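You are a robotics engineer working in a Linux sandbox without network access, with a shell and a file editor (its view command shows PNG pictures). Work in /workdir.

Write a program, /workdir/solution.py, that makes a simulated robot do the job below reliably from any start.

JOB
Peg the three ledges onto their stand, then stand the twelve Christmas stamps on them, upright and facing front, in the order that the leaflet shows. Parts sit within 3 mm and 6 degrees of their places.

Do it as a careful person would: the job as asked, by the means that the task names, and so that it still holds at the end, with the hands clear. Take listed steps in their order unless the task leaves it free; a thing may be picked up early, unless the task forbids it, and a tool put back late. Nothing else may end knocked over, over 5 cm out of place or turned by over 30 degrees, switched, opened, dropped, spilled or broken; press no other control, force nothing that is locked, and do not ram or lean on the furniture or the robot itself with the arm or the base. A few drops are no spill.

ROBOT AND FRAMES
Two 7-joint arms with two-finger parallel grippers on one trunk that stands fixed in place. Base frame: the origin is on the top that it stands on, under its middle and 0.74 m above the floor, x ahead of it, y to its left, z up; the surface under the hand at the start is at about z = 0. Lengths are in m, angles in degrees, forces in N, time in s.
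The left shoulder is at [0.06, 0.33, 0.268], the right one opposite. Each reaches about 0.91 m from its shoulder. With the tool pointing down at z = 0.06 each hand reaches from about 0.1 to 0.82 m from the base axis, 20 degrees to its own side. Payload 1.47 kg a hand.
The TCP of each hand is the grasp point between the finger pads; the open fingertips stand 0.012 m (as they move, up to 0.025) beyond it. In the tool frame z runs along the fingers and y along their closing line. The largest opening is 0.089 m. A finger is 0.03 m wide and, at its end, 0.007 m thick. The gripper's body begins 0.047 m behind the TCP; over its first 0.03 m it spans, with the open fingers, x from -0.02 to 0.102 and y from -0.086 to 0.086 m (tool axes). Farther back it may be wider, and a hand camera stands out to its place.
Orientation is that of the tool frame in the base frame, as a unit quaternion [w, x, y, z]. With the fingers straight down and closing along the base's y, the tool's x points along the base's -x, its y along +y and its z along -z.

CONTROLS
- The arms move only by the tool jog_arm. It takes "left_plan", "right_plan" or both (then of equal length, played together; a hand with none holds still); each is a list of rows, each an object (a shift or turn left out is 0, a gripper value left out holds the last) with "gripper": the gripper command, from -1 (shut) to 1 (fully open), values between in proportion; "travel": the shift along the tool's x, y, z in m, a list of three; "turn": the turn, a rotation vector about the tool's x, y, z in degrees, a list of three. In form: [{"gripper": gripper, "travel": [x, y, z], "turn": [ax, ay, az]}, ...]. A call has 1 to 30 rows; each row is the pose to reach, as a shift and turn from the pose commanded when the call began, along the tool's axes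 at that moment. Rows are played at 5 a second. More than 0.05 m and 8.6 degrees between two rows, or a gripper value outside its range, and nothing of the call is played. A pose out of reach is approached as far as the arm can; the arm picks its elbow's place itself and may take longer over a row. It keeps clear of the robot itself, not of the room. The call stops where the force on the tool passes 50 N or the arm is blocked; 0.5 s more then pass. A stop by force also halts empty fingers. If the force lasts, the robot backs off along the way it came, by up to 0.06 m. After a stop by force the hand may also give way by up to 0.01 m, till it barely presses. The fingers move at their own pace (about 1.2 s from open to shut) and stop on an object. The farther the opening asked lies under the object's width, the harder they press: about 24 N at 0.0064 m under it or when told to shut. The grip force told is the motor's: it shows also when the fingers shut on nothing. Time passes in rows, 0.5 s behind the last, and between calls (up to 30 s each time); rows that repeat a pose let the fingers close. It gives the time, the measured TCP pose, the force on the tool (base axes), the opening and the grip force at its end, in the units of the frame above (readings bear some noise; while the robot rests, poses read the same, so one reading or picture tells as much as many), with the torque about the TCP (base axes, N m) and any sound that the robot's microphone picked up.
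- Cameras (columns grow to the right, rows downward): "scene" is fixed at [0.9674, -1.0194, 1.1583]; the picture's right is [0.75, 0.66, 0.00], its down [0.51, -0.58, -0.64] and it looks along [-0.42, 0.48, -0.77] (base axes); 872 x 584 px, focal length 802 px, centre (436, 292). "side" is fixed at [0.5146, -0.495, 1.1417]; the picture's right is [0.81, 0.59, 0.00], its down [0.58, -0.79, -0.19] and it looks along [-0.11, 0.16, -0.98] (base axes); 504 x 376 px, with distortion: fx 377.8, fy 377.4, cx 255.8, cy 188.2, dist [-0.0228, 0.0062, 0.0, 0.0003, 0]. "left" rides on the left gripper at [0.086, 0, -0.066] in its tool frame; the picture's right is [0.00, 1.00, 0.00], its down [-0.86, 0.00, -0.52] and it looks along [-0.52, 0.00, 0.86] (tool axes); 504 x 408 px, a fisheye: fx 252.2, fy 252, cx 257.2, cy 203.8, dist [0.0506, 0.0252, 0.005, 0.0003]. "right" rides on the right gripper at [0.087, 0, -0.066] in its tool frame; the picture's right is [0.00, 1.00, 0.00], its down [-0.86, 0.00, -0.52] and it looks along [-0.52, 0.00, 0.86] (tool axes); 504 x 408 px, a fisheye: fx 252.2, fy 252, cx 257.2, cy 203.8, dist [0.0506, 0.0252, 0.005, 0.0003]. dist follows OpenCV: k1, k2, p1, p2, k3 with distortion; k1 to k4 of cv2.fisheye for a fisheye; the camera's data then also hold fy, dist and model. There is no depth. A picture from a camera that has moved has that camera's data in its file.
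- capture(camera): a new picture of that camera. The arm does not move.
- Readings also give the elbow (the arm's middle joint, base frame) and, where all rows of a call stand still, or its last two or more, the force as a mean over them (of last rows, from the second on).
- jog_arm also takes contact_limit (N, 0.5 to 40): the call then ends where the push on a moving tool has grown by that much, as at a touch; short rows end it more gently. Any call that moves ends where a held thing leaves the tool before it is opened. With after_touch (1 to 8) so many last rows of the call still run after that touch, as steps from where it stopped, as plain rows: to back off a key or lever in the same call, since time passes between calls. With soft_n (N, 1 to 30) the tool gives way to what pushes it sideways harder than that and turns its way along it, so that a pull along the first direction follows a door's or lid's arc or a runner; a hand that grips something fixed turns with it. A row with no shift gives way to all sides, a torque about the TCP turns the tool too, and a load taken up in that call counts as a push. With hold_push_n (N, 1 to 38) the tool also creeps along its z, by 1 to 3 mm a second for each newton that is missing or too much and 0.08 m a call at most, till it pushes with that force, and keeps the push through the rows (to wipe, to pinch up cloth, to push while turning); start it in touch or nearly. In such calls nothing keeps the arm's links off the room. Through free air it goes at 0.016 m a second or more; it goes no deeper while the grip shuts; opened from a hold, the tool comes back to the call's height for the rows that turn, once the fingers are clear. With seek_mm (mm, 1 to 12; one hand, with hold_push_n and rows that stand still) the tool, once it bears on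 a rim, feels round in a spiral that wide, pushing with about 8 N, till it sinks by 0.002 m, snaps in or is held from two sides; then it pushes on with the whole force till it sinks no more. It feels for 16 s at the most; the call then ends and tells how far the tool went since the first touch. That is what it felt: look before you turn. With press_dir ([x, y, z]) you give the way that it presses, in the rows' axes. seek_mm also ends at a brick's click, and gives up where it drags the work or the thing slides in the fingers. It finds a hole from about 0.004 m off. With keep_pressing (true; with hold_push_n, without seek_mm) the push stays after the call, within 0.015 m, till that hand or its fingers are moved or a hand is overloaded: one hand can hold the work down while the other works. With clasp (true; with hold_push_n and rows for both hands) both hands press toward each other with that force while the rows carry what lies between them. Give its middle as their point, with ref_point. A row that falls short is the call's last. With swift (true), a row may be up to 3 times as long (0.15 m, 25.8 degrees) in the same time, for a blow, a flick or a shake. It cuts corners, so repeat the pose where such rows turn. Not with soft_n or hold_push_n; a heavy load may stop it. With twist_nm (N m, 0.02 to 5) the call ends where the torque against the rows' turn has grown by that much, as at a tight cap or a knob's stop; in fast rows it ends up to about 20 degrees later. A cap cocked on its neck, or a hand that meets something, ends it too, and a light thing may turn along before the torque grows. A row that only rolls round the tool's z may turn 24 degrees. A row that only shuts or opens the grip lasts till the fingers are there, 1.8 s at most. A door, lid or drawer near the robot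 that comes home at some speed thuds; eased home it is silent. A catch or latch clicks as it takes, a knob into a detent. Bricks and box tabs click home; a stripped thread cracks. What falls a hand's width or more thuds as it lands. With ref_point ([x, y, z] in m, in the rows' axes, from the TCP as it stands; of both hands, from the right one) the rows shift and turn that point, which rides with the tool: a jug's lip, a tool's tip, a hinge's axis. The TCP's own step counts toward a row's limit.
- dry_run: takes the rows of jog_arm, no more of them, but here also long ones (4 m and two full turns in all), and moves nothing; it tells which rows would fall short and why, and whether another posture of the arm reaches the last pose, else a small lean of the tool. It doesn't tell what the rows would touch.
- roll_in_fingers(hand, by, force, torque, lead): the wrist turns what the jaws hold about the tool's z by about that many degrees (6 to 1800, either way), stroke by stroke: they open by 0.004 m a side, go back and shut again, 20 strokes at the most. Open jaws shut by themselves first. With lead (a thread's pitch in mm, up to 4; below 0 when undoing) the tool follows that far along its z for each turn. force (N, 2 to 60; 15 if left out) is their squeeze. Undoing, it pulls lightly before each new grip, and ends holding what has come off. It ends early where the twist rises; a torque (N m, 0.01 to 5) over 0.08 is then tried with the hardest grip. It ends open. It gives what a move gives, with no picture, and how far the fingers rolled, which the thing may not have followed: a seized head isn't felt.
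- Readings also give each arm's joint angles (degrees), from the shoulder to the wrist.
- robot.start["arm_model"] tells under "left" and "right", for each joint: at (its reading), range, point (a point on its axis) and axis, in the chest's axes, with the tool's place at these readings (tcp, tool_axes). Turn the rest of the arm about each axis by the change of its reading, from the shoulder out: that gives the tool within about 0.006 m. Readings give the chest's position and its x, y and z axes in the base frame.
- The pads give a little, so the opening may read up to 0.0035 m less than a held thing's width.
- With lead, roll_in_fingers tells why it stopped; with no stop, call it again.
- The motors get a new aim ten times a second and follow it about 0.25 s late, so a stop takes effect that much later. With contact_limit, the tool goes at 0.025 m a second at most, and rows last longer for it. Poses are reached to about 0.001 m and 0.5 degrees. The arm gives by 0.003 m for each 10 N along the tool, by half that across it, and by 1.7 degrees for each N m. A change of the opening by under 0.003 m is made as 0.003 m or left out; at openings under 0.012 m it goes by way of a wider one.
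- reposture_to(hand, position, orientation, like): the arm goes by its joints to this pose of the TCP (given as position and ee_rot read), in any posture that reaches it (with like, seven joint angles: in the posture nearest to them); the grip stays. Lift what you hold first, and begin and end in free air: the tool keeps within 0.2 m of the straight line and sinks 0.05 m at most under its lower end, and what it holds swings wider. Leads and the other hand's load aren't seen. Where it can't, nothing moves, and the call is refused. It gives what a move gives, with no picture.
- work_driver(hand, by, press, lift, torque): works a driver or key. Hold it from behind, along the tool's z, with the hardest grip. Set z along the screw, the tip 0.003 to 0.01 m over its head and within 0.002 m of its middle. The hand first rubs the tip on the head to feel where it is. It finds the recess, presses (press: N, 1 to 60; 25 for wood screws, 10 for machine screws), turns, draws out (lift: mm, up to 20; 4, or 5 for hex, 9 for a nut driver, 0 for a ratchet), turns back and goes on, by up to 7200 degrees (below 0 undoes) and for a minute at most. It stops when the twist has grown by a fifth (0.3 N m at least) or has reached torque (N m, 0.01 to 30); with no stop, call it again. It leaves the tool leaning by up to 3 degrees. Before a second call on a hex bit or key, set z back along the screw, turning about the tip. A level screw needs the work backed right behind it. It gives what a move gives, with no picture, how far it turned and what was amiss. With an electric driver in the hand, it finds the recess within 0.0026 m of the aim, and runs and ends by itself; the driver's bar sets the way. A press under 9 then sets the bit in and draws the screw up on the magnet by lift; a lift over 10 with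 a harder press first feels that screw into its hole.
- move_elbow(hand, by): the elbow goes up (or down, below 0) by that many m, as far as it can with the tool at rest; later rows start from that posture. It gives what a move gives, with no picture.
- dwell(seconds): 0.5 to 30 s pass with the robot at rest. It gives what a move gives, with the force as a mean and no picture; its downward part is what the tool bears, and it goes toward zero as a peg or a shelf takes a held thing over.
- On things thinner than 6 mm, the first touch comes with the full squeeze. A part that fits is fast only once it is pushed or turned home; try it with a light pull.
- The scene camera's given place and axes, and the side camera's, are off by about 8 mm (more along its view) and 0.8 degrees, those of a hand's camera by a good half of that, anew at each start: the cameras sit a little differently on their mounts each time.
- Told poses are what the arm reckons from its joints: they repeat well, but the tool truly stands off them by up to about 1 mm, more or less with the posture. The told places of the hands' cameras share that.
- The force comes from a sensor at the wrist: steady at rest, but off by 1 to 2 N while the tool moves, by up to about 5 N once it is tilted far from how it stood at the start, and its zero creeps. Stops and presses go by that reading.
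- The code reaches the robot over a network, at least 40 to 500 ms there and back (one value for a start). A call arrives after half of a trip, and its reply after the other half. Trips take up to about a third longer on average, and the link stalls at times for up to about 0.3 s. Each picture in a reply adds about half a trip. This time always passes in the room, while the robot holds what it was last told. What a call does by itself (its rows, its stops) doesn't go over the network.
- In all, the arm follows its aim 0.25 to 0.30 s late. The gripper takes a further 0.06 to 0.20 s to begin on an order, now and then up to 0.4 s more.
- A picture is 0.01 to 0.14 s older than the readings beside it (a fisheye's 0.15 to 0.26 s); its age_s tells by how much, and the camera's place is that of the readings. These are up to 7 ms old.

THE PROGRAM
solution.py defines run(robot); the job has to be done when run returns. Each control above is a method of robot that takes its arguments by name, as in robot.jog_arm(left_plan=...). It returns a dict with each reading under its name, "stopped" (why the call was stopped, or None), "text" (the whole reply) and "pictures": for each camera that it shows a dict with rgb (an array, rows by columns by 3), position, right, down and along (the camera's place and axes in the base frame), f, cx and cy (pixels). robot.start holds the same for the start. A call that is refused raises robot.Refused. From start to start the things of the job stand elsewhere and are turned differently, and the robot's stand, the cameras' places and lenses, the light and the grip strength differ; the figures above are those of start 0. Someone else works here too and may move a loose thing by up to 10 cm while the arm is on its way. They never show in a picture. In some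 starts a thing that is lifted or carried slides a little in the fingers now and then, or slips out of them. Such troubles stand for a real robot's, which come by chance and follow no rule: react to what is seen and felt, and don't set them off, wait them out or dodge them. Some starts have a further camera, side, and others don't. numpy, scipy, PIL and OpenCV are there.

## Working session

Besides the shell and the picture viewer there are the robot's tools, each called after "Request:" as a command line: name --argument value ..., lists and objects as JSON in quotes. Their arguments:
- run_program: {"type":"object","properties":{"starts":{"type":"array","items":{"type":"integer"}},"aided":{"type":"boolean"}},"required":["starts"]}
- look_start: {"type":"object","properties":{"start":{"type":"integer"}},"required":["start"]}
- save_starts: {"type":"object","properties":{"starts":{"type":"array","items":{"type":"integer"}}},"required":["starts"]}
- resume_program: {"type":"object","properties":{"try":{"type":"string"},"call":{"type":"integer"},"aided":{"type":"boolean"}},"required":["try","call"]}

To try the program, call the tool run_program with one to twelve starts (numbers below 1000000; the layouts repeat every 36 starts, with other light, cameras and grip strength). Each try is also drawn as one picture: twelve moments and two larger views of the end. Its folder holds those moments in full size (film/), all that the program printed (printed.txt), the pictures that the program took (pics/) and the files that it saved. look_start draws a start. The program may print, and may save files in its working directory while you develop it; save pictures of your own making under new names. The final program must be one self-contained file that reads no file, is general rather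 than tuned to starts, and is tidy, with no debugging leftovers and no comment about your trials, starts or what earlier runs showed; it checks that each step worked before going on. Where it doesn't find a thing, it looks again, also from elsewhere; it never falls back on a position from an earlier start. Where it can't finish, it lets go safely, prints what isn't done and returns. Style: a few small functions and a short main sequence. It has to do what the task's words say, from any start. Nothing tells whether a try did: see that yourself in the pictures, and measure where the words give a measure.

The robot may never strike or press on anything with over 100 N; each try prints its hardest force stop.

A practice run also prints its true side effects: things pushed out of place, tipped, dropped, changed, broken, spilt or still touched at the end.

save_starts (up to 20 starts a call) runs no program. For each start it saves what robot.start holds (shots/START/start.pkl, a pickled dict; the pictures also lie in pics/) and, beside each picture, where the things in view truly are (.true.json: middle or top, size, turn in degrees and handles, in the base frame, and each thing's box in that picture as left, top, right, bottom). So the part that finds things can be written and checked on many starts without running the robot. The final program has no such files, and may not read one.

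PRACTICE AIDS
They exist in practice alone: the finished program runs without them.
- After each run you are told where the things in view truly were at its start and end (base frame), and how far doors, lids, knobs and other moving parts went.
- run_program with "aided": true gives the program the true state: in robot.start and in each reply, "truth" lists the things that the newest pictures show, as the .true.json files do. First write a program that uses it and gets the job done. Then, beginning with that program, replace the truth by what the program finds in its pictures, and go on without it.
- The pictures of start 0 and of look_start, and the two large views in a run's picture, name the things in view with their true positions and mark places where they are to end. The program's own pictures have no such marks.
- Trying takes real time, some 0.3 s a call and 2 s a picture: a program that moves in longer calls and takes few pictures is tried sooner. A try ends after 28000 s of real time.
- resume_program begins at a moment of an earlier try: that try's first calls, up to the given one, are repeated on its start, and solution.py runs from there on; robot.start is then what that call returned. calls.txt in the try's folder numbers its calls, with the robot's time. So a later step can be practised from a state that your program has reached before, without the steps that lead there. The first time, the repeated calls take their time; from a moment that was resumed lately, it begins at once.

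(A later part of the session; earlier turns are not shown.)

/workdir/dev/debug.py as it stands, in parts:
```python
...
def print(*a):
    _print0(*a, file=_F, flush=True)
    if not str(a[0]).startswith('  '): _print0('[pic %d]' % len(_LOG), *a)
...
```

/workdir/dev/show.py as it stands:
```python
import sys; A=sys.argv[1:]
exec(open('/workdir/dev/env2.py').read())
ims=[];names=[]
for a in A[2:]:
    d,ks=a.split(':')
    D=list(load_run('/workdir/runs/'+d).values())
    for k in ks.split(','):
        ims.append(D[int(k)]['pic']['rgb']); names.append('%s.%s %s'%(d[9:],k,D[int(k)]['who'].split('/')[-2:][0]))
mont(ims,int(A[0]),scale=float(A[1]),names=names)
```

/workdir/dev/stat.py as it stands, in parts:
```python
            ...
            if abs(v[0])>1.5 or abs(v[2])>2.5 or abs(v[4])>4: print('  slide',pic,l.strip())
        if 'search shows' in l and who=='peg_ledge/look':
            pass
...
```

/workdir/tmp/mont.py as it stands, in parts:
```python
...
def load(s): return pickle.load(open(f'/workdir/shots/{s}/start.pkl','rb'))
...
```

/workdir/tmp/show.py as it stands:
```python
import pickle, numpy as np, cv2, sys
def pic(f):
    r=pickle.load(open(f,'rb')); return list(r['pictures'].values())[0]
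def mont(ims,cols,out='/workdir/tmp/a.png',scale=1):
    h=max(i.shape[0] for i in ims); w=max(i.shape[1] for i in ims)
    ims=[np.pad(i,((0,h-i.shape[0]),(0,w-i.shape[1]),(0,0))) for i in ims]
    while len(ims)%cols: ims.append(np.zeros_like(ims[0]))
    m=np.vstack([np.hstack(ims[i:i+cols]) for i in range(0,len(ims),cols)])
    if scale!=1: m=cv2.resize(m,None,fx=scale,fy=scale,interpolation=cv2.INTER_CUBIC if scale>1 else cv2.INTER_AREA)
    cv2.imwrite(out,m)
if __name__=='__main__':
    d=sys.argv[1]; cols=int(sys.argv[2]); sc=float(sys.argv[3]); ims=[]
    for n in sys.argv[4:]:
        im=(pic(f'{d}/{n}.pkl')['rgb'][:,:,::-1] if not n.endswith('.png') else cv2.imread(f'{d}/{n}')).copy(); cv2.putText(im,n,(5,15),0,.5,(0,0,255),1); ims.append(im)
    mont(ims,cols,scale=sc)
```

Request:
run_program --starts '[36,37,38,39,40,41,42,43,44,45,46,47]' --aided true

```text
start 36: the program ran to its end; ended at 500 s after 265 calls; force stops 0; side effects: none; picture: runs/021_start36/film.png
truly, at the start (base frame, m): ledge stand middle [0.327, -0.315, 0.07], turned 90.0 degrees; stamp ledge middle [0.588, -0.319, 0.015], turned 90.0 degrees; stamp ledge middle [0.522, -0.315, 0.015], turned 90.0 degrees; stamp ledge middle [0.456, -0.311, 0.015], turned 90.0 degrees; sled stamp middle [0.363, -0.577, 0.023], turned 84.0 degrees; robin stamp middle [0.537, 0.033, 0.023], turned 91.0 degrees; drum stamp middle [0.45, -0.577, 0.023], turned 91.0 degrees; bow stamp middle [0.537, -0.663, 0.023], turned 96.0 degrees; cocoa stamp middle [0.45, -0.663, 0.023], turned 91.0 degrees; wool hat stamp middle [0.363, 0.033, 0.023], turned 92.0 degrees; pudding stamp middle [0.537, -0.577, 0.023], turned 96.0 degrees; skate stamp middle [0.537, -0.053,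 0.023], turned 95.0 degrees; snowman stamp middle [0.45, 0.033, 0.023], turned 84.0 degrees; candy cane stamp middle [0.45, -0.053, 0.023], turned 96.0 degrees; cottage stamp middle [0.363, -0.663, 0.023], turned 91.0 degrees; lantern stamp middle [0.363, -0.053, 0.023], turned 90.0 degrees
truly, at the end (base frame, m): ledge stand middle [0.327, -0.315, 0.07], turned 90.0 degrees; stamp ledge middle [0.383, -0.315, 0.035], turned 90.0 degrees; stamp ledge middle [0.508, -0.342, 0.015], turned 90.0 degrees; stamp ledge middle [0.456, -0.311, 0.015], turned 90.0 degrees; sled stamp middle [0.363, -0.577, 0.023], turned 84.0 degrees; robin stamp middle [0.537, 0.033, 0.023], turned 91.0 degrees; drum stamp middle [0.45, -0.577, 0.023], turned 91.0 degrees; bow stamp middle [0.537, -0.663, 0.023], turned 96.0 degrees; cocoa stamp middle [0.45, -0.663, 0.023], turned 91.0 degrees; wool hat stamp middle [0.363, 0.033, 0.023], turned 92.0 degrees; pudding stamp middle [0.537, -0.577, 0.023], turned 96.0 degrees; skate stamp middle [0.537, -0.053, 0.023], turned 95.0 degrees; snowman stamp middle [0.45, 0.033, 0.023], turned 84.0 degrees; candy cane stamp middle [0.45, -0.053, 0.023], turned 96.0 degrees; cottage stamp middle [0.363, -0.663, 0.023], turned 91.0 degrees; lantern stamp middle [0.363, -0.053, 0.023], turned 90.0 degrees
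[pic 13] peg_ledge 2: the ledge has moved
[pic 24] peg_ledge 1: the fingers have no room at any ledge
[pic 29] peg_ledge 1: the fingers have no room at any ledge
[pic 34] peg_ledge 1: the fingers have no room at any ledge
[pic 39] peg_ledge 1: the fingers have no room at any ledge
[pic 44] peg_ledge 1: the fingers have no room at any ledge
[pic 46] Stopped: ledge 2 is not on its pegs
[pic 46] Not done: stamp 1 of row 1
[pic 46] Not done: stamp 2 of row 1
[pic 46] Not done: stamp 3 of row 1
[pic 46] Not done: stamp 4 of row 1
[pic 46] Not done: stamp 1 of row 2
[pic 46] Not done: stamp 2 of row 2
[pic 46] Not done: stamp 3 of row 2
[pic 46] Not done: stamp 4 of row 2
[pic 46] Not done: stamp 1 of row 3
[pic 46] Not done: stamp 2 of row 3
[pic 46] Not done: stamp 3 of row 3
[pic 46] Not done: stamp 4 of row 3
[pic 46] END cpu 55.991781879

start 37: the program ran to its end; ended at 727 s after 438 calls; force stops 0; side effects: none; picture: runs/021_start37/film.png
truly, at the start (base frame, m): ledge stand middle [0.277, -0.315, 0.07], turned 90.0 degrees; stamp ledge middle [0.538, -0.319, 0.015], turned 90.0 degrees; stamp ledge middle [0.472, -0.315, 0.015], turned 90.0 degrees; stamp ledge middle [0.406, -0.311, 0.015], turned 90.0 degrees; sled stamp middle [0.313, -0.577, 0.023], turned 84.0 degrees; robin stamp middle [0.487, 0.033, 0.023], turned 91.0 degrees; drum stamp middle [0.4, -0.577, 0.023], turned 91.0 degrees; bow stamp middle [0.487, -0.663, 0.023], turned 96.0 degrees; cocoa stamp middle [0.4, -0.663, 0.023], turned 91.0 degrees; wool hat stamp middle [0.313, 0.033, 0.023], turned 92.0 degrees; pudding stamp middle [0.487, -0.577, 0.023], turned 96.0 degrees; skate stamp middle [0.487, -0.053, 0.023], turned 95.0 degrees; snowman stamp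 middle [0.4, 0.033, 0.023], turned 84.0 degrees; candy cane stamp middle [0.4, -0.053, 0.023], turned 96.0 degrees; cottage stamp middle [0.313, -0.663, 0.023], turned 91.0 degrees; lantern stamp middle [0.313, -0.053, 0.023], turned 90.0 degrees
truly, at the end (base frame, m): ledge stand middle [0.277, -0.315, 0.07], turned 90.0 degrees; stamp ledge middle [0.279, -0.315, 0.08], turned 90.0 degrees; stamp ledge middle [0.332, -0.316, 0.035], turned 90.0 degrees; stamp ledge middle [0.225, -0.315, 0.125], turned 90.0 degrees; sled stamp middle [0.334, -0.422, 0.058], turned 90.0 degrees; robin stamp middle [0.334, -0.351, 0.06], turned 90.0 degrees; drum stamp middle [0.334, -0.28, 0.059], turned 90.0 degrees; bow stamp middle [0.334, -0.209, 0.06], turned 90.0 degrees; cocoa stamp middle [0.279, -0.422, 0.107], turned 90.0 degrees; wool hat stamp middle [0.279, -0.351, 0.107], turned 90.0 degrees; pudding stamp middle [0.28, -0.28, 0.106], turned 90.0 degrees; skate stamp middle [0.28, -0.209, 0.108], turned 90.0 degrees; snowman stamp middle [0.225, -0.421, 0.156], turned 90.0 degrees; candy cane stamp middle [0.226, -0.351, 0.155], turned 90.0 degrees; cottage stamp middle [0.226, -0.279, 0.154], turned 90.0 degrees; lantern stamp middle [0.226, -0.208, 0.156], turned 90.0 degrees
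[pic 76] stand_stamp stamp 2 of row 3: stopped in row 8 (right hand): the held thing left the tool; the commanded pose is now the measured one
[pic 100] END cpu 72.49727564999999

start 38: the program ran to its end; ended at 823 s after 436 calls; force stops 0; side effects: none; picture: runs/021_start38/film.png
truly, at the start (base frame, m): ledge stand middle [0.327, -0.265, 0.07], turned 90.0 degrees; stamp ledge middle [0.588, -0.269, 0.015], turned 90.0 degrees; stamp ledge middle [0.522, -0.265, 0.015], turned 90.0 degrees; stamp ledge middle [0.456, -0.261, 0.015], turned 90.0 degrees; sled stamp middle [0.363, -0.527, 0.023], turned 84.0 degrees; robin stamp middle [0.537, 0.083, 0.023], turned 91.0 degrees; drum stamp middle [0.45, -0.527, 0.023], turned 91.0 degrees; bow stamp middle [0.537, -0.613, 0.023], turned 96.0 degrees; cocoa stamp middle [0.45, -0.613, 0.023], turned 91.0 degrees; wool hat stamp middle [0.363, 0.083, 0.023], turned 92.0 degrees; pudding stamp middle [0.537, -0.527, 0.023], turned 96.0 degrees; skate stamp middle [0.537, -0.003, 0.023], turned 95.0 degrees; snowman stamp middle [0.45, 0.083, 0.023], turned 84.0 degrees; candy cane stamp middle [0.45, -0.003, 0.023], turned 96.0 degrees; cottage stamp middle [0.363, -0.613, 0.023], turned 91.0 degrees; lantern stamp middle [0.363, -0.003, 0.023], turned 90.0 degrees
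truly, at the end (base frame, m): ledge stand middle [0.327, -0.265, 0.07], turned 90.0 degrees; stamp ledge middle [0.328, -0.265, 0.08], turned 90.0 degrees; stamp ledge middle [0.383, -0.265, 0.035], turned 90.0 degrees; stamp ledge middle [0.275, -0.266, 0.125], turned 90.0 degrees; sled stamp middle [0.383, -0.372, 0.058], turned 90.0 degrees; robin stamp middle [0.382, -0.301, 0.06], turned 89.0 degrees; drum stamp middle [0.382, -0.23, 0.059], turned 90.0 degrees; bow stamp middle [0.382, -0.159, 0.06], turned 90.0 degrees; cocoa stamp middle [0.329, -0.371, 0.107], turned 90.0 degrees; wool hat stamp middle [0.329, -0.301, 0.107], turned 90.0 degrees; pudding stamp middle [0.329, -0.23, 0.106], turned 90.0 degrees; skate stamp middle [0.329, -0.159, 0.108], turned 90.0 degrees; snowman stamp middle [0.275, -0.372, 0.156], turned 90.0 degrees; candy cane stamp middle [0.275, -0.301, 0.155], turned 90.0 degrees; cottage stamp middle [0.275, -0.23, 0.154], turned 90.0 degrees; lantern stamp middle [0.275, -0.159, 0.156], turned 90.0 degrees
[pic 86] stand_stamp stamp 4 of row 3: stopped in row 9 (right hand): the held thing left the tool; the commanded pose is now the measured one
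[pic 100] END cpu 70.256799028

start 39: the program ran to its end; ended at 808 s after 387 calls; force stops 0; side effects: none; picture: runs/021_start39/film.png
truly, at the start (base frame, m): ledge stand middle [0.277, -0.315, 0.07], turned 90.0 degrees; stamp ledge middle [0.538, -0.319, 0.015], turned 90.0 degrees; stamp ledge middle [0.472, -0.315, 0.015], turned 90.0 degrees; stamp ledge middle [0.406, -0.311, 0.015], turned 90.0 degrees; sled stamp middle [0.313, -0.577, 0.023], turned 84.0 degrees; robin stamp middle [0.487, 0.033, 0.023], turned 91.0 degrees; drum stamp middle [0.4, -0.577, 0.023], turned 91.0 degrees; bow stamp middle [0.487, -0.663, 0.023], turned 96.0 degrees; cocoa stamp middle [0.4, -0.663, 0.023], turned 91.0 degrees; wool hat stamp middle [0.313, 0.033, 0.023], turned 92.0 degrees; pudding stamp middle [0.487, -0.577, 0.023], turned 96.0 degrees; skate stamp middle [0.487, -0.053, 0.023], turned 95.0 degrees; snowman stamp middle [0.4, 0.033, 0.023], turned 84.0 degrees; candy cane stamp middle [0.4, -0.053, 0.023], turned 96.0 degrees; cottage stamp middle [0.313, -0.663, 0.023], turned 91.0 degrees; lantern stamp middle [0.313, -0.053, 0.023], turned 90.0 degrees
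truly, at the end (base frame, m): ledge stand middle [0.277, -0.315, 0.07], turned 90.0 degrees; stamp ledge middle [0.278, -0.315, 0.08], turned 90.0 degrees; stamp ledge middle [0.332, -0.316, 0.035], turned 90.0 degrees; stamp ledge middle [0.223, -0.316, 0.125], turned 90.0 degrees; sled stamp middle [0.332, -0.423, 0.058], turned 90.0 degrees; robin stamp middle [0.332, -0.351, 0.06], turned 90.0 degrees; drum stamp middle [0.332, -0.28, 0.059], turned 90.0 degrees; bow stamp middle [0.331, -0.209, 0.06], turned 90.0 degrees; cocoa stamp middle [0.279, -0.422, 0.107], turned 90.0 degrees; wool hat stamp middle [0.278, -0.352, 0.107], turned 90.0 degrees; pudding stamp middle [0.279, -0.28, 0.106], turned 90.0 degrees; skate stamp middle [0.277, -0.209, 0.108], turned 90.0 degrees; snowman stamp middle [0.224, -0.423, 0.156], turned 90.0 degrees; candy cane stamp middle [0.224, -0.352, 0.155], turned 90.0 degrees; cottage stamp middle [0.224, -0.28, 0.154], turned 90.0 degrees; lantern stamp middle [0.224, -0.209, 0.156], turned 91.0 degrees
[pic 89] END cpu 60.624455515

start 40: the program ran to its end; ended at 1122 s after 546 calls; force stops 0; side effects: none; picture: runs/021_start40/film.png
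truly, at the start (base frame, m): ledge stand middle [0.284, -0.303, 0.07], turned 90.0 degrees; stamp ledge middle [0.545, -0.306, 0.015], turned 90.0 degrees; stamp ledge middle [0.479, -0.302, 0.015], turned 90.0 degrees; stamp ledge middle [0.413, -0.299, 0.015], turned 90.0 degrees; sled stamp middle [0.321, -0.565, 0.023], turned 85.0 degrees; robin stamp middle [0.492, 0.046, 0.023], turned 91.0 degrees; drum stamp middle [0.408, -0.565, 0.023], turned 91.0 degrees; bow stamp middle [0.495, -0.65, 0.023], turned 96.0 degrees; cocoa stamp middle [0.408, -0.651, 0.023], turned 91.0 degrees; wool hat stamp middle [0.318, 0.045, 0.023], turned 92.0 degrees; pudding stamp middle [0.495, -0.564, 0.023], turned 96.0 degrees; skate stamp middle [0.492, -0.04, 0.023], turned 95.0 degrees; snowman stamp middle [0.405, 0.045, 0.023], turned 84.0 degrees; candy cane stamp middle [0.405, -0.041, 0.023], turned 96.0 degrees; cottage stamp middle [0.321, -0.651, 0.023], turned 92.0 degrees; lantern stamp middle [0.318, -0.041, 0.023], turned 90.0 degrees
truly, at the end (base frame, m): ledge stand middle [0.284, -0.303, 0.07], turned 90.0 degrees; stamp ledge middle [0.285, -0.303, 0.08], turned 90.0 degrees; stamp ledge middle [0.339, -0.302, 0.035], turned 90.0 degrees; stamp ledge middle [0.23, -0.303, 0.125], turned 90.0 degrees; sled stamp middle [0.34, -0.41, 0.058], turned 90.0 degrees; robin stamp middle [0.341, -0.339, 0.06], turned 91.0 degrees; drum stamp middle [0.34, -0.268, 0.059], turned 90.0 degrees; bow stamp middle [0.338, -0.196, 0.06], turned 90.0 degrees; cocoa stamp middle [0.286, -0.41, 0.107], turned 91.0 degrees; wool hat stamp middle [0.286, -0.339, 0.107], turned 91.0 degrees; pudding stamp middle [0.285, -0.268, 0.106], turned 91.0 degrees; skate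 stamp middle [0.285, -0.197, 0.108], turned 90.0 degrees; snowman stamp middle [0.233, -0.41, 0.156], turned 90.0 degrees; candy cane stamp middle [0.232, -0.339, 0.155], turned 91.0 degrees; cottage stamp middle [0.232, -0.268, 0.154], turned 91.0 degrees; lantern stamp middle [0.231, -0.197, 0.156], turned 91.0 degrees
[pic 14] peg_ledge 2: stopped in row 1 (right hand): the held thing left the tool; the commanded pose is now the measured one
[pic 26] peg_ledge 1: it does not go down into its place
[pic 67] stand_stamp stamp 2 of row 2: stopped in row 7 (right hand): the held thing left the tool; the commanded pose is now the measured one
[pic 90] stand_stamp stamp 4 of row 2: stopped in row 4 (right hand): the held thing left the tool; the commanded pose is now the measured one
[pic 126] END cpu 146.989020182

start 41: the program ran to its end; ended at 834 s after 416 calls; force stops 0; side effects: none; picture: runs/021_start41/film.png
truly, at the start (base frame, m): ledge stand middle [0.277, -0.315, 0.07], turned 90.0 degrees; stamp ledge middle [0.538, -0.319, 0.015], turned 90.0 degrees; stamp ledge middle [0.472, -0.315, 0.015], turned 90.0 degrees; stamp ledge middle [0.406, -0.311, 0.015], turned 90.0 degrees; sled stamp middle [0.313, -0.577, 0.023], turned 84.0 degrees; robin stamp middle [0.487, 0.033, 0.023], turned 91.0 degrees; drum stamp middle [0.4, -0.577, 0.023], turned 91.0 degrees; bow stamp middle [0.487, -0.663, 0.023], turned 96.0 degrees; cocoa stamp middle [0.4, -0.663, 0.023], turned 91.0 degrees; wool hat stamp middle [0.313, 0.033, 0.023], turned 92.0 degrees; pudding stamp middle [0.487, -0.577, 0.023], turned 96.0 degrees; skate stamp middle [0.487, -0.053, 0.023], turned 95.0 degrees; snowman stamp middle [0.4, 0.033, 0.023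], turned 84.0 degrees; candy cane stamp middle [0.4, -0.053, 0.023], turned 96.0 degrees; cottage stamp middle [0.313, -0.663, 0.023], turned 91.0 degrees; lantern stamp middle [0.313, -0.053, 0.023], turned 90.0 degrees
truly, at the end (base frame, m): ledge stand middle [0.277, -0.315, 0.07], turned 90.0 degrees; stamp ledge middle [0.332, -0.316, 0.035], turned 90.0 degrees; stamp ledge middle [0.278, -0.315, 0.08], turned 90.0 degrees; stamp ledge middle [0.224, -0.315, 0.125], turned 90.0 degrees; sled stamp middle [0.334, -0.422, 0.058], turned 90.0 degrees; robin stamp middle [0.333, -0.351, 0.06], turned 90.0 degrees; drum stamp middle [0.333, -0.279, 0.059], turned 90.0 degrees; bow stamp middle [0.332, -0.209, 0.06], turned 90.0 degrees; cocoa stamp middle [0.279, -0.421, 0.107], turned 90.0 degrees; wool hat stamp middle [0.279, -0.351, 0.107], turned 90.0 degrees; pudding stamp middle [0.279, -0.279, 0.106], turned 90.0 degrees; skate stamp middle [0.279, -0.209, 0.108], turned 90.0 degrees; snowman stamp middle [0.225, -0.421, 0.156], turned 90.0 degrees; candy cane stamp middle [0.225, -0.351, 0.155], turned 90.0 degrees; cottage stamp middle [0.225, -0.279, 0.154], turned 90.0 degrees; lantern stamp middle [0.225, -0.208, 0.156], turned 90.0 degrees
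[pic 14] peg_ledge 2: the ledge has moved
[pic 94] END cpu 61.063325433

start 42: the program ran to its end; ended at 710 s after 386 calls; force stops 0; side effects: none; picture: runs/021_start42/film.png
truly, at the start (base frame, m): ledge stand middle [0.33, -0.27, 0.07], turned 90.0 degrees; stamp ledge middle [0.591, -0.274, 0.015], turned 90.0 degrees; stamp ledge middle [0.525, -0.27, 0.015], turned 90.0 degrees; stamp ledge middle [0.459, -0.266, 0.015], turned 90.0 degrees; sled stamp middle [0.367, -0.532, 0.023], turned 85.0 degrees; robin stamp middle [0.539, 0.078, 0.023], turned 91.0 degrees; drum stamp middle [0.454, -0.532, 0.023], turned 91.0 degrees; bow stamp middle [0.542, -0.618, 0.023], turned 96.0 degrees; cocoa stamp middle [0.455, -0.618, 0.023], turned 91.0 degrees; wool hat stamp middle [0.365, 0.078, 0.023], turned 92.0 degrees; pudding stamp middle [0.541, -0.532, 0.023], turned 96.0 degrees; skate stamp middle [0.54, -0.008, 0.023], turned 95.0 degrees; snowman stamp middle [0.452, 0.078, 0.023], turned 84.0 degrees; candy cane stamp middle [0.453, -0.008, 0.023], turned 96.0 degrees; cottage stamp middle [0.368, -0.618, 0.023], turned 92.0 degrees; lantern stamp middle [0.366, -0.008, 0.023], turned 90.0 degrees
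truly, at the end (base frame, m): ledge stand middle [0.33, -0.27, 0.07], turned 90.0 degrees; stamp ledge middle [0.332, -0.271, 0.08], turned 90.0 degrees; stamp ledge middle [0.385, -0.27, 0.035], turned 90.0 degrees; stamp ledge middle [0.277, -0.271, 0.125], turned 90.0 degrees; sled stamp middle [0.386, -0.376, 0.058], turned 90.0 degrees; robin stamp middle [0.386, -0.304, 0.06], turned 90.0 degrees; drum stamp middle [0.386, -0.234, 0.059], turned 90.0 degrees; bow stamp middle [0.387, -0.163, 0.06], turned 90.0 degrees; cocoa stamp middle [0.332, -0.376, 0.107], turned 90.0 degrees; wool hat stamp middle [0.333, -0.305, 0.107], turned 90.0 degrees; pudding stamp middle [0.331, -0.234, 0.106], turned 90.0 degrees; skate stamp middle [0.332, -0.163, 0.108], turned 90.0 degrees; snowman stamp middle [0.279, -0.376, 0.156], turned 90.0 degrees; candy cane stamp middle [0.278, -0.305, 0.155], turned 90.0 degrees; cottage stamp middle [0.278, -0.234, 0.154], turned 90.0 degrees; lantern stamp middle [0.278, -0.163, 0.156], turned 90.0 degrees
[pic 89] END cpu 60.085694467

start 43: the program ran to its end; ended at 474 s after 209 calls; force stops 1, the hardest at 62 N; side effects: none; picture: runs/021_start43/film.png
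truly, at the start (base frame, m): ledge stand middle [0.281, -0.297, 0.07], turned 90.0 degrees; stamp ledge middle [0.542, -0.299, 0.015], turned 90.0 degrees; stamp ledge middle [0.476, -0.295, 0.015], turned 90.0 degrees; stamp ledge middle [0.41, -0.292, 0.015], turned 90.0 degrees; sled stamp middle [0.319, -0.559, 0.023], turned 85.0 degrees; robin stamp middle [0.488, 0.053, 0.023], turned 91.0 degrees; drum stamp middle [0.406, -0.558, 0.023], turned 91.0 degrees; bow stamp middle [0.494, -0.643, 0.023], turned 97.0 degrees; cocoa stamp middle [0.407, -0.644, 0.023], turned 92.0 degrees; wool hat stamp middle [0.314, 0.051, 0.023], turned 93.0 degrees; pudding stamp middle [0.493, -0.557, 0.023], turned 96.0 degrees; skate stamp middle [0.489, -0.033, 0.023], turned 95.0 degrees; snowman stamp middle [0.401, 0.052, 0.023], turned 84.0 degrees; candy cane stamp middle [0.402, -0.034, 0.023], turned 96.0 degrees; cottage stamp middle [0.32, -0.645, 0.023], turned 92.0 degrees; lantern stamp middle [0.315, -0.035, 0.023], turned 91.0 degrees
truly, at the end (base frame, m): ledge stand middle [0.281, -0.297, 0.07], turned 90.0 degrees; stamp ledge middle [0.336, -0.296, 0.035], turned 91.0 degrees; stamp ledge middle [0.519, -0.266, 0.02], turned -173.0 degrees; stamp ledge middle [0.415, -0.291, 0.015], turned 92.0 degrees; sled stamp middle [0.319, -0.559, 0.023], turned 85.0 degrees; robin stamp middle [0.488, 0.053, 0.023], turned 91.0 degrees; drum stamp middle [0.406, -0.558, 0.023], turned 91.0 degrees; bow stamp middle [0.494, -0.643, 0.023], turned 97.0 degrees; cocoa stamp middle [0.407, -0.644, 0.023], turned 92.0 degrees; wool hat stamp middle [0.314, 0.051, 0.023], turned 93.0 degrees; pudding stamp middle [0.493, -0.557, 0.023], turned 96.0 degrees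; skate stamp middle [0.489, -0.033, 0.023], turned 95.0 degrees; snowman stamp middle [0.401, 0.052, 0.023], turned 84.0 degrees; candy cane stamp middle [0.402, -0.034, 0.023], turned 96.0 degrees; cottage stamp middle [0.32, -0.645, 0.023], turned 92.0 degrees; lantern stamp middle [0.315, -0.035, 0.023], turned 91.0 degrees
[pic 14] peg_ledge 2: stopped in row 6 (right hand): the held thing left the tool; the commanded pose is now the measured one
[pic 18] peg_ledge 2: the ledge has moved
[pic 22] peg_ledge 2: the ledge has moved
[pic 33] peg_ledge 1: stopped in row 6 (right hand): the force on the tool passed its limit at 62 N (the readings are from after the stop); the commanded pose is now the measured one
[pic 38] peg_ledge 1: stopped in row 7 (right hand): the held thing left the tool; the commanded pose is now the measured one
[pic 42] peg_ledge 1: the fingers met something on their way down
[pic 46] peg_ledge 1: the fingers met something on their way down
[pic 50] peg_ledge 1: the fingers met something on their way down
[pic 52] Stopped: ledge 2 is not on its pegs
[pic 52] Not done: stamp 1 of row 1
[pic 52] Not done: stamp 2 of row 1
[pic 52] Not done: stamp 3 of row 1
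[pic 52] Not done: stamp 4 of row 1
[pic 52] Not done: stamp 1 of row 2
[pic 52] Not done: stamp 2 of row 2
[pic 52] Not done: stamp 3 of row 2
[pic 52] Not done: stamp 4 of row 2
[pic 52] Not done: stamp 1 of row 3
[pic 52] Not done: stamp 2 of row 3
[pic 52] Not done: stamp 3 of row 3
[pic 52] Not done: stamp 4 of row 3
[pic 52] END cpu 55.341838190000004

start 44: the program ran to its end; ended at 841 s after 487 calls; force stops 0; side effects: none; picture: runs/021_start44/film.png
truly, at the start (base frame, m): ledge stand middle [0.277, -0.315, 0.07], turned 90.0 degrees; stamp ledge middle [0.538, -0.319, 0.015], turned 90.0 degrees; stamp ledge middle [0.472, -0.315, 0.015], turned 90.0 degrees; stamp ledge middle [0.406, -0.311, 0.015], turned 90.0 degrees; sled stamp middle [0.313, -0.577, 0.023], turned 84.0 degrees; robin stamp middle [0.487, 0.033, 0.023], turned 91.0 degrees; drum stamp middle [0.4, -0.577, 0.023], turned 91.0 degrees; bow stamp middle [0.487, -0.663, 0.023], turned 96.0 degrees; cocoa stamp middle [0.4, -0.663, 0.023], turned 91.0 degrees; wool hat stamp middle [0.313, 0.033, 0.023], turned 92.0 degrees; pudding stamp middle [0.487, -0.577, 0.023], turned 96.0 degrees; skate stamp middle [0.487, -0.053, 0.023], turned 95.0 degrees; snowman stamp middle [0.4, 0.033, 0.023], turned 84.0 degrees; candy cane stamp middle [0.4, -0.053, 0.023], turned 96.0 degrees; cottage stamp middle [0.313, -0.663, 0.023], turned 91.0 degrees; lantern stamp middle [0.313, -0.053, 0.023], turned 90.0 degrees
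truly, at the end (base frame, m): ledge stand middle [0.277, -0.315, 0.07], turned 90.0 degrees; stamp ledge middle [0.278, -0.315, 0.08], turned 90.0 degrees; stamp ledge middle [0.333, -0.315, 0.035], turned 90.0 degrees; stamp ledge middle [0.224, -0.315, 0.125], turned 90.0 degrees; sled stamp middle [0.333, -0.421, 0.058], turned 90.0 degrees; robin stamp middle [0.334, -0.35, 0.06], turned 90.0 degrees; drum stamp middle [0.333, -0.279, 0.059], turned 90.0 degrees; bow stamp middle [0.333, -0.208, 0.06], turned 90.0 degrees; cocoa stamp middle [0.279, -0.421, 0.107], turned 90.0 degrees; wool hat stamp middle [0.279, -0.349, 0.107], turned 90.0 degrees; pudding stamp middle [0.279, -0.279, 0.106], turned 90.0 degrees; skate stamp middle [0.279, -0.208, 0.108], turned 90.0 degrees; snowman stamp middle [0.225, -0.421, 0.156], turned 90.0 degrees; candy cane stamp middle [0.225, -0.349, 0.155], turned 90.0 degrees; cottage stamp middle [0.225, -0.279, 0.154], turned 90.0 degrees; lantern stamp middle [0.225, -0.208, 0.156], turned 90.0 degrees
[pic 56] stand_stamp stamp 2 of row 2: stopped in row 9 (right hand): the held thing left the tool; the commanded pose is now the measured one
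[pic 97] stand_stamp stamp 4 of row 3: stopped in row 2 (right hand): the held thing left the tool; the commanded pose is now the measured one
[pic 111] END cpu 89.96989094899999

start 45: the program ran to its end; ended at 816 s after 459 calls; force stops 0; side effects: none; picture: runs/021_start45/film.png
truly, at the start (base frame, m): ledge stand middle [0.327, -0.265, 0.07], turned 90.0 degrees; stamp ledge middle [0.588, -0.269, 0.015], turned 90.0 degrees; stamp ledge middle [0.522, -0.265, 0.015], turned 90.0 degrees; stamp ledge middle [0.456, -0.261, 0.015], turned 90.0 degrees; sled stamp middle [0.363, -0.527, 0.023], turned 84.0 degrees; robin stamp middle [0.537, 0.083, 0.023], turned 91.0 degrees; drum stamp middle [0.45, -0.527, 0.023], turned 91.0 degrees; bow stamp middle [0.537, -0.613, 0.023], turned 96.0 degrees; cocoa stamp middle [0.45, -0.613, 0.023], turned 91.0 degrees; wool hat stamp middle [0.363, 0.083, 0.023], turned 92.0 degrees; pudding stamp middle [0.537, -0.527, 0.023], turned 96.0 degrees; skate stamp middle [0.537, -0.003, 0.023], turned 95.0 degrees; snowman stamp middle [0.45, 0.083, 0.023], turned 84.0 degrees; candy cane stamp middle [0.45, -0.003, 0.023], turned 96.0 degrees; cottage stamp middle [0.363, -0.613, 0.023], turned 91.0 degrees; lantern stamp middle [0.363, -0.003, 0.023], turned 90.0 degrees
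truly, at the end (base frame, m): ledge stand middle [0.327, -0.265, 0.07], turned 90.0 degrees; stamp ledge middle [0.328, -0.266, 0.08], turned 90.0 degrees; stamp ledge middle [0.382, -0.265, 0.035], turned 90.0 degrees; stamp ledge middle [0.274, -0.266, 0.125], turned 90.0 degrees; sled stamp middle [0.383, -0.371, 0.058], turned 90.0 degrees; robin stamp middle [0.382, -0.3, 0.06], turned 90.0 degrees; drum stamp middle [0.383, -0.229, 0.059], turned 90.0 degrees; bow stamp middle [0.383, -0.158, 0.06], turned 90.0 degrees; cocoa stamp middle [0.33, -0.371, 0.107], turned 90.0 degrees; wool hat stamp middle [0.329, -0.3, 0.107], turned 90.0 degrees; pudding stamp middle [0.329, -0.229, 0.106], turned 90.0 degrees; skate stamp middle [0.329, -0.158, 0.108], turned 90.0 degrees; snowman stamp middle [0.275, -0.372, 0.156], turned 90.0 degrees; candy cane stamp middle [0.275, -0.3, 0.155], turned 91.0 degrees; cottage stamp middle [0.275, -0.229, 0.154], turned 90.0 degrees; lantern stamp middle [0.275, -0.157, 0.156], turned 90.0 degrees
[pic 67] stand_stamp stamp 4 of row 2: it has slid in the fingers
[pic 105] END cpu 103.986101734

start 46: the program ran to its end; ended at 699 s after 390 calls; force stops 0; side effects: none; picture: runs/021_start46/film.png
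truly, at the start (base frame, m): ledge stand middle [0.277, -0.315, 0.07], turned 90.0 degrees; stamp ledge middle [0.538, -0.319, 0.015], turned 90.0 degrees; stamp ledge middle [0.472, -0.315, 0.015], turned 90.0 degrees; stamp ledge middle [0.406, -0.311, 0.015], turned 90.0 degrees; sled stamp middle [0.313, -0.577, 0.023], turned 84.0 degrees; robin stamp middle [0.487, 0.033, 0.023], turned 91.0 degrees; drum stamp middle [0.4, -0.577, 0.023], turned 91.0 degrees; bow stamp middle [0.487, -0.663, 0.023], turned 96.0 degrees; cocoa stamp middle [0.4, -0.663, 0.023], turned 91.0 degrees; wool hat stamp middle [0.313, 0.033, 0.023], turned 92.0 degrees; pudding stamp middle [0.487, -0.577, 0.023], turned 96.0 degrees; skate stamp middle [0.487, -0.053, 0.023], turned 95.0 degrees; snowman stamp middle [0.4, 0.033, 0.023], turned 84.0 degrees; candy cane stamp middle [0.4, -0.053, 0.023], turned 96.0 degrees; cottage stamp middle [0.313, -0.663, 0.023], turned 91.0 degrees; lantern stamp middle [0.313, -0.053, 0.023], turned 90.0 degrees
truly, at the end (base frame, m): ledge stand middle [0.277, -0.315, 0.07], turned 90.0 degrees; stamp ledge middle [0.279, -0.316, 0.08], turned 90.0 degrees; stamp ledge middle [0.332, -0.316, 0.035], turned 90.0 degrees; stamp ledge middle [0.224, -0.316, 0.125], turned 90.0 degrees; sled stamp middle [0.334, -0.423, 0.058], turned 90.0 degrees; robin stamp middle [0.333, -0.351, 0.06], turned 90.0 degrees; drum stamp middle [0.334, -0.28, 0.059], turned 90.0 degrees; bow stamp middle [0.333, -0.209, 0.06], turned 90.0 degrees; cocoa stamp middle [0.28, -0.423, 0.107], turned 90.0 degrees; wool hat stamp middle [0.279, -0.352, 0.107], turned 90.0 degrees; pudding stamp middle [0.279, -0.281, 0.106], turned 90.0 degrees; skate stamp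 middle [0.279, -0.21, 0.108], turned 90.0 degrees; snowman stamp middle [0.225, -0.422, 0.156], turned 90.0 degrees; candy cane stamp middle [0.226, -0.352, 0.155], turned 90.0 degrees; cottage stamp middle [0.225, -0.28, 0.154], turned 90.0 degrees; lantern stamp middle [0.225, -0.21, 0.156], turned 91.0 degrees
[pic 90] END cpu 60.168818505000004

start 47: the program ran to its end; ended at 768 s after 386 calls; force stops 0; side effects: none; picture: runs/021_start47/film.png
truly, at the start (base frame, m): ledge stand middle [0.327, -0.265, 0.07], turned 90.0 degrees; stamp ledge middle [0.588, -0.269, 0.015], turned 90.0 degrees; stamp ledge middle [0.522, -0.265, 0.015], turned 90.0 degrees; stamp ledge middle [0.456, -0.261, 0.015], turned 90.0 degrees; sled stamp middle [0.363, -0.527, 0.023], turned 84.0 degrees; robin stamp middle [0.537, 0.083, 0.023], turned 91.0 degrees; drum stamp middle [0.45, -0.527, 0.023], turned 91.0 degrees; bow stamp middle [0.537, -0.613, 0.023], turned 96.0 degrees; cocoa stamp middle [0.45, -0.613, 0.023], turned 91.0 degrees; wool hat stamp middle [0.363, 0.083, 0.023], turned 92.0 degrees; pudding stamp middle [0.537, -0.527, 0.023], turned 96.0 degrees; skate stamp middle [0.537, -0.003, 0.023], turned 95.0 degrees; snowman stamp middle [0.45, 0.083, 0.023], turned 84.0 degrees; candy cane stamp middle [0.45, -0.003, 0.023], turned 96.0 degrees; cottage stamp middle [0.363, -0.613, 0.023], turned 91.0 degrees; lantern stamp middle [0.363, -0.003, 0.023], turned 90.0 degrees
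truly, at the end (base frame, m): ledge stand middle [0.327, -0.265, 0.07], turned 90.0 degrees; stamp ledge middle [0.328, -0.266, 0.08], turned 90.0 degrees; stamp ledge middle [0.382, -0.266, 0.035], turned 90.0 degrees; stamp ledge middle [0.274, -0.266, 0.125], turned 90.0 degrees; sled stamp middle [0.382, -0.373, 0.058], turned 90.0 degrees; robin stamp middle [0.381, -0.301, 0.06], turned 91.0 degrees; drum stamp middle [0.382, -0.23, 0.059], turned 90.0 degrees; bow stamp middle [0.381, -0.16, 0.06], turned 90.0 degrees; cocoa stamp middle [0.328, -0.372, 0.107], turned 90.0 degrees; wool hat stamp middle [0.327, -0.301, 0.107], turned 91.0 degrees; pudding stamp middle [0.327, -0.23, 0.106], turned 91.0 degrees; skate stamp middle [0.328, -0.16, 0.108], turned 91.0 degrees; snowman stamp middle [0.273, -0.373, 0.156], turned 90.0 degrees; candy cane stamp middle [0.273, -0.302, 0.155], turned 91.0 degrees; cottage stamp middle [0.274, -0.23, 0.154], turned 90.0 degrees; lantern stamp middle [0.274, -0.159, 0.156], turned 91.0 degrees
[pic 89] END cpu 61.657157195
```

```bash
cd /workdir && grep "draw_forward" runs/021_start36/dbg.txt | head -9 | cut -c1-200; echo; grep -v "search\|tip \|STAND\|measure_stand" runs/021_start43/dbg.txt | sed -n '36,112p' | sed 's/peg_ledge\///; s/go\/call//; s/ q\[[^]]*\]//' | cut -c1-150; python - <<'EOF'
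import json,numpy as np
L=json.load(open('/workdir/runs/021_start43/log.json')); last=None
for e in L[10:]:
    T=[(*(np.array(t['centre'])*1000-[281,-297,0]).round().astype(int).tolist(),t['yaw'],t['tilt']) for t in e['truth'] if t['name']=='stamp ledge']
    if T!=last and len(T)==3: print(e['tag'],T); last=T
EOF
```

```text
  (79 t=162 repo peg_ledge/pick_ledge/choose_ledge/draw_forward/travel/swing) [ 507.  -341.3  113.1] F[0.1, -0.1, -0.6] o=0.0888 q[ -2   5   0 131   0  44  89]  
  (80 t=164 jog_ peg_ledge/pick_ledge/choose_ledge/draw_forward/go) [ 506.8 -341.3   51.7] F[0.1, 0.0, -0.8] o=0.0000 q[ -2  13   0 133   0  34  89]  
  (81 t=165 jog_ peg_ledge/pick_ledge/choose_ledge/draw_forward/feel/go) [ 507.4 -341.3   43.6] F[0.0, 0.1, -0.2] o=0.0000 q[ -2  14   0 133   0  32  89] TOUCH 
  (82 t=166 jog_ peg_ledge/pick_ledge/choose_ledge/draw_forward/go) [ 507.4 -341.4   44.6] F[0.3, -0.1, -0.4] o=0.0000 q[ -2  14   0 133   0  32  89]  
  (83 t=168 jog_ peg_ledge/pick_ledge/choose_ledge/draw_forward/feel/go) [ 524.  -341.5   46.7] F[0.6, 0.1, 1.4] o=0.0000 q[ -2  16   0 130   0  34  89] TOUCH 
  (84 t=170 jog_ peg_ledge/pick_ledge/choose_ledge/draw_forward/feel/go) [ 532.  -341.6   46.2] F[0.5, -0.3, 3.0] o=0.0000 q[ -2  18   0 128   0  34  89]  
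  (85 t=171 jog_ peg_ledge/pick_ledge/choose_ledge/draw_forward/go) [ 531.4 -341.3  115. ] F[-0.2, 0.0, -0.5] o=0.0000 q[ -1   9   0 126   0  45  89]  
  (89 t=179 repo peg_ledge/pick_ledge/choose_ledge/draw_forward/travel/swing) [ 507.4 -341.6  113.2] F[0.1, -0.1, -0.6] o=0.0888 q[ -2   5   1 131   0  44  89]  
  (90 t=181 jog_ peg_ledge/pick_ledge/choose_ledge/draw_forward/go) [ 507.3 -341.4   50.9] F[0.1, -0.3, -0.4] o=0.0000 q[ -2  13   0 133   0  33  89]  

    seek stamp 2 of row 1 like 0.98 [ -4.19 -37.04   0.     0.     0.     5.66] err [-0.13 -0.13  0.    0.    0.   -0.14]
    seek stamp 4 of row 1 like 0.98 [-91.16 -37.16   0.     0.     0.     0.35] err [-0.07  0.44  0.    0.    0.   -0.45]
    seek stamp 2 of row 2 like 0.97 [-91.71  49.2    0.     0.     0.     2.12] err [ 0.12  0.79  0.    0.    0.   -0.68]
    seek stamp 4 of row 2 like 0.97 [ 83.16 -36.91   0.     0.     0.     4.66] err [ 0.18 -0.72  0.    0.    0.   -0.14]
    seek stamp 2 of row 3 like 0.99 [82.68 49.37  0.    0.    0.    0.98] err [ 0.45 -0.44  0.    0.    0.    0.18]
    seek stamp 3 of row 1 like 0.98 [-88.43 -46.76   0.     0.     0.     1.07] err [-0.19  0.86  0.    0.    0.   -0.73]
    seek stamp 1 of row 2 like 0.99 [ -1.5  -46.48   0.     0.     0.     1.25] err [-0.28  0.44  0.    0.    0.   -0.55]
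    seek stamp 3 of row 2 like 0.99 [85.45 39.81  0.    0.    0.    6.2 ] err [ 0.36 -0.01  0.    0.    0.    0.4 ]
    seek stamp 3 of row 3 like 0.99 [-1.55 39.45  0.    0.    0.    0.88] err [0.37 0.36 0.   0.   0.   0.08]
    seek stamp 4 of row 3 like 0.97 [ 85.82 -46.31   0.     0.     0.     6.17] err [ 0.01 -0.1   0.    0.    0.   -0.63]
    seek stamp 3 of row 1 like 0.96 [-88.69 -46.62   0.     0.     0.     0.97] err [-0.44  1.    0.    0.    0.   -0.83]
    seek stamp 1 of row 2 like 0.98 [ -1.53 -46.35   0.     0.     0.     1.34] err [-0.3   0.58  0.    0.    0.   -0.46]
    seek stamp 3 of row 2 like 0.99 [85.51 39.73  0.    0.    0.    6.24] err [ 0.41 -0.09  0.    0.    0.    0.44]
    seek stamp 3 of row 3 like 0.99 [-1.66 39.46  0.    0.    0.    0.96] err [0.25 0.37 0.   0.   0.   0.16]
    seek stamp 4 of row 3 like 0.98 [ 85.95 -46.17   0.     0.     0.     6.22] err [ 0.16  0.04  0.    0.    0.   -0.58]
    seek stamp 3 of row 1 like 0.97 [-88.58 -46.47   0.     0.     0.     0.95] err [-0.33  1.16  0.    0.    0.   -0.85]
    seek stamp 1 of row 2 like 0.99 [ -1.63 -46.21   0.     0.     0.     1.15] err [-0.4   0.72  0.    0.    0.   -0.65]
    seek stamp 3 of row 2 like 0.99 [85.21 39.91  0.    0.    0.    6.07] err [0.13 0.12 0.   0.   0.   0.27]
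    seek stamp 1 of row 3 like 0.97 [-88.87  39.49   0.     0.     0.    -5.17] err [-0.06  1.1   0.    0.    0.    0.03]
    seek stamp 3 of row 3 like 0.99 [-1.76 39.66  0.    0.    0.    0.81] err [0.16 0.57 0.   0.   0.   0.01]
    seek stamp 4 of row 3 like 0.97 [ 85.6  -46.12   0.     0.     0.     5.89] err [-0.18  0.12  0.    0.    0.   -0.91]
  (35 t=96 repo pick_ledge/choose_ledge/look/travel/swing) [ 487.3 -296.3  199.8] F[0.4, 0.1, -0.2] o=0.0888  
  (36 t=98 jog_ pick_ledge/choose_ledge/look/go) [ 487.  -296.4  199.9] F[0.0, -0.2, -0.4] o=0.0888  
  [pic 011 call 37] pick_ledge/choose_ledge/look
  (38 t=102 repo pick_ledge/travel/swing) [ 476.1 -288.9  136.4] F[0.1, 0.1, -0.1] o=0.0888  
  (39 t=105 jog_ pick_ledge/go) [ 475.3 -289.3   61.5] F[0.1, 0.2, -0.1] o=0.0500  
  [pic 012 call 40] pick_ledge/look
  (41 t=108 jog_ pick_ledge/take/feel/go) [ 475.6 -289.    37. ] F[0.1, 0.0, 0.1] o=0.0500  
  (42 t=111 jog_ pick_ledge/take/grip/go) [ 475.5 -289.    37. ] F[0.0, 0.3, 0.7] o=0.0360  
  [pic 013 call 43] pick_ledge/look
  (44 t=112 jog_ lift/carry/go) [ 475.2 -289.2   56.7] F[0.1, 0.1, -0.9] o=0.0360  
  (45 t=114 jog_ carry/go) [ 475.7 -289.    86.1] F[0.1, -0.1, -1.1] o=0.0360  
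  (46 t=116 jog_ carry/go) [ 370.8 -290.5   86.8] F[0.3, 0.0, -0.3] o=0.0184  ['stopped in row 6 (right hand): the held thing left the tool; the comma
peg_ledge 2: stopped in row 6 (right hand): the held thing left the tool; the commanded pose is now the measured one
  (47 t=118 jog_ back_off/go) [ 370.8 -290.5   86.7] F[0.4, 0.0, 0.0] o=0.0000  
  (48 t=120 jog_ back_off/let_go/grip/go) [ 370.8 -290.5   86.7] F[0.2, 0.0, -0.2] o=0.0100  
  (49 t=122 jog_ back_off/let_go/go) [ 370.5 -290.3  146.8] F[-0.1, -0.1, -0.3] o=0.0100  
  (57 t=143 repo pick_ledge/choose_ledge/look/travel/swing) [ 486.8 -297.1  200. ] F[-0.1, 0.1, -0.2] o=0.0888  
  (58 t=145 jog_ pick_ledge/choose_ledge/look/go) [ 487.  -297.   200.2] F[0.1, 0.0, -0.4] o=0.0888  
  [pic 016 call 59] pick_ledge/choose_ledge/look
  (60 t=149 repo pick_ledge/travel/swing) [ 419.3 -274.9  136.2] F[-0.1, 0.4, -0.2] o=0.0888  
  (61 t=152 jog_ pick_ledge/go) [ 419.1 -275.3   63.3] F[-1.4, -0.4, 6.7] o=0.0504  
  [pic 017 call 62] pick_ledge/look
peg_ledge 2: the ledge has moved
  (63 t=154 jog_ back_off/go) [ 419.1 -275.3   63.3] F[-1.3, -0.2, 6.6] o=0.0504  
  (64 t=157 jog_ back_off/let_go/grip/go) [ 419.  -275.3   63.5] F[-0.2, 0.1, -0.3] o=0.0608  
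  (65 t=160 jog_ back_off/let_go/go) [ 419.  -275.2  121.6] F[0.0, 0.0, -0.3] o=0.0608  
  (72 t=179 repo pick_ledge/choose_ledge/look/travel/swing) [ 487.1 -296.8  199.6] F[0.1, 0.1, -0.3] o=0.0888  
  (73 t=181 jog_ pick_ledge/choose_ledge/look/go) [ 487.3 -296.9  199.8] F[-0.1, 0.0, -0.2] o=0.0888  
  [pic 020 call 74] pick_ledge/choose_ledge/look
  (75 t=185 repo pick_ledge/travel/swing) [ 419.6 -274.8  136.5] F[0.0, 0.0, 0.1] o=0.0888  
  (76 t=188 jog_ pick_ledge/go) [ 419.6 -275.7   63.2] F[-1.2, -0.5, 5.7] o=0.0504  
  [pic 021 call 77] pick_ledge/look
peg_ledge 2: the ledge has moved
  (78 t=190 jog_ back_off/go) [ 419.6 -275.7   63.2] F[-1.2, -0.4, 6.0] o=0.0504  
  (79 t=193 jog_ back_off/let_go/grip/go) [ 419.6 -275.6   63.4] F[-0.2, 0.0, -0.2] o=0.0600  
  (80 t=196 jog_ back_off/let_go/go) [ 419.5 -275.4  121.3] F[-0.2, 0.0, -0.2] o=0.0600  
  (87 t=215 repo pick_ledge/choose_ledge/look/travel/swing) [ 487.  -296.7  200.5] F[-0.4, 0.0, -0.3] o=0.0888  
  (88 t=217 jog_ pick_ledge/choose_ledge/look/go) [ 487.1 -296.6  200.3] F[-0.3, 0.1, -0.4] o=0.0888  
  [pic 024 call 89] pick_ledge/choose_ledge/look
  (90 t=221 repo pick_ledge/travel/swing) [ 542.  -292.4  136.5] F[-0.5, -0.1, -0.4] o=0.0888  
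  (91 t=223 jog_ pick_ledge/go) [ 541.8 -292.9   61.6] F[-0.1, -0.1, -0.4] o=0.0500  
  [pic 025 call 92] pick_ledge/look
  (93 t=227 jog_ pick_ledge/take/feel/go) [ 541.9 -292.8   36.2] F[-0.2, 0.1, -0.3] o=0.0500  
  (94 t=229 jog_ pick_ledge/take/grip/go) [ 542.  -292.7   36.5] F[-0.1, 0.2, 0.2] o=0.0360  
  [pic 026 call 95] pick_ledge/look
  (96 t=231 jog_ lift/carry/go) [ 541.8 -292.7   56.7] F[-0.3, -0.2, -1.3] o=0.0360  
  (97 t=232 jog_ carry/go) [ 541.9 -292.9   86.5] F[0.1, 0.2, -1.4] o=0.0360  
  (98 t=235 jog_ carry/go) [ 371.7 -291.2   86.3] F[-0.2, 0.2, -1.2] o=0.0360  
  [pic 027 call 99] look
  (100 t=237 jog_ carry/go) [ 335.6 -290.9   79.7] F[-0.3, 0.0, -1.3] o=0.0360  
  (101 t=238 jog_ set_in/go) [ 335.4 -291.1   78.1] F[-0.1, 0.0, -1.1] o=0.0360  
  (102 t=242 jog_ set_in/feel/go) [ 335.9 -290.7   56.9] F[-0.3, 0.3, 0.0] o=0.0360 TOUCH 
    SETIN [ 0.25 -0.05  0.32]
  (103 t=244 jog_ let_go/grip/go) [ 335.9 -290.7   56.9] F[-0.3, 0.3, -0.5] o=0.0464  
  (104 t=246 jog_ let_go/go) [ 335.1 -290.2  106.9] F[-0.4, 0.2, -0.7] o=0.0464  
  (105 t=247 jog_ go) [ 380.5 -290.7  106.4] F[-0.2, 0.3, -0.3] o=0.0464  
010 [(261, -2, 15, 90.0, 0), (195, 2, 15, 90.0, 0), (129, 5, 15, 90.0, 0)]
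014 [(261, -2, 15, 90.0, 0), (126, 0, 28, 91.0, 6), (129, 5, 15, 91.0, 0)]
017 [(261, -2, 15, 90.0, 0), (127, 0, 28, 90.0, 6), (130, 5, 15, 90.0, 0)]
026 [(262, -2, 15, 90.0, 0), (127, 0, 28, 90.0, 6), (130, 5, 15, 90.0, 0)]
027 [(91, 0, 64, 90.0, 0), (127, 0, 28, 90.0, 6), (130, 5, 15, 90.0, 0)]
028 [(56, 0, 35, 90.0, 0), (127, 0, 28, 90.0, 6), (130, 5, 15, 90.0, 0)]
033 [(56, 0, 35, 90.0, 0), (117, 0, 29, 90.0, 8), (130, 5, 15, 90.0, 0)]
037 [(56, 0, 35, 90.0, 0), (214, 2, 27, 179.0, 9), (134, 6, 15, 92.0, 0)]
038 [(55, 0, 35, 90.0, 0), (226, 14, 25, -177.0, 9), (134, 6, 15, 92.0, 0)]
041 [(55, 1, 35, 90.0, 0), (240, 38, 26, -168.0, 2), (134, 6, 15, 92.0, 0)]
042 [(55, 1, 35, 90.0, 0), (237, 35, 20, -170.0, 6), (134, 6, 15, 92.0, 0)]
045 [(55, 1, 35, 90.0, 0), (238, 35, 26, -170.0, 2), (134, 6, 15, 92.0, 0)]
046 [(55, 1, 35, 90.0, 0), (238, 33, 20, -171.0, 6), (134, 6, 15, 92.0, 0)]
049 [(55, 1, 35, 90.0, 0), (238, 33, 27, -171.0, 1), (134, 6, 15, 92.0, 0)]
050 [(55, 1, 35, 91.0, 0), (238, 31, 20, -173.0, 6), (134, 6, 15, 92.0, 0)]
```

```bash
cd /workdir && python dev/show.py 5 0.7 021_start43:13,16,17,20,21,24,25,30,31,32,35,36,37,40,41
```

```text
(no output)
```

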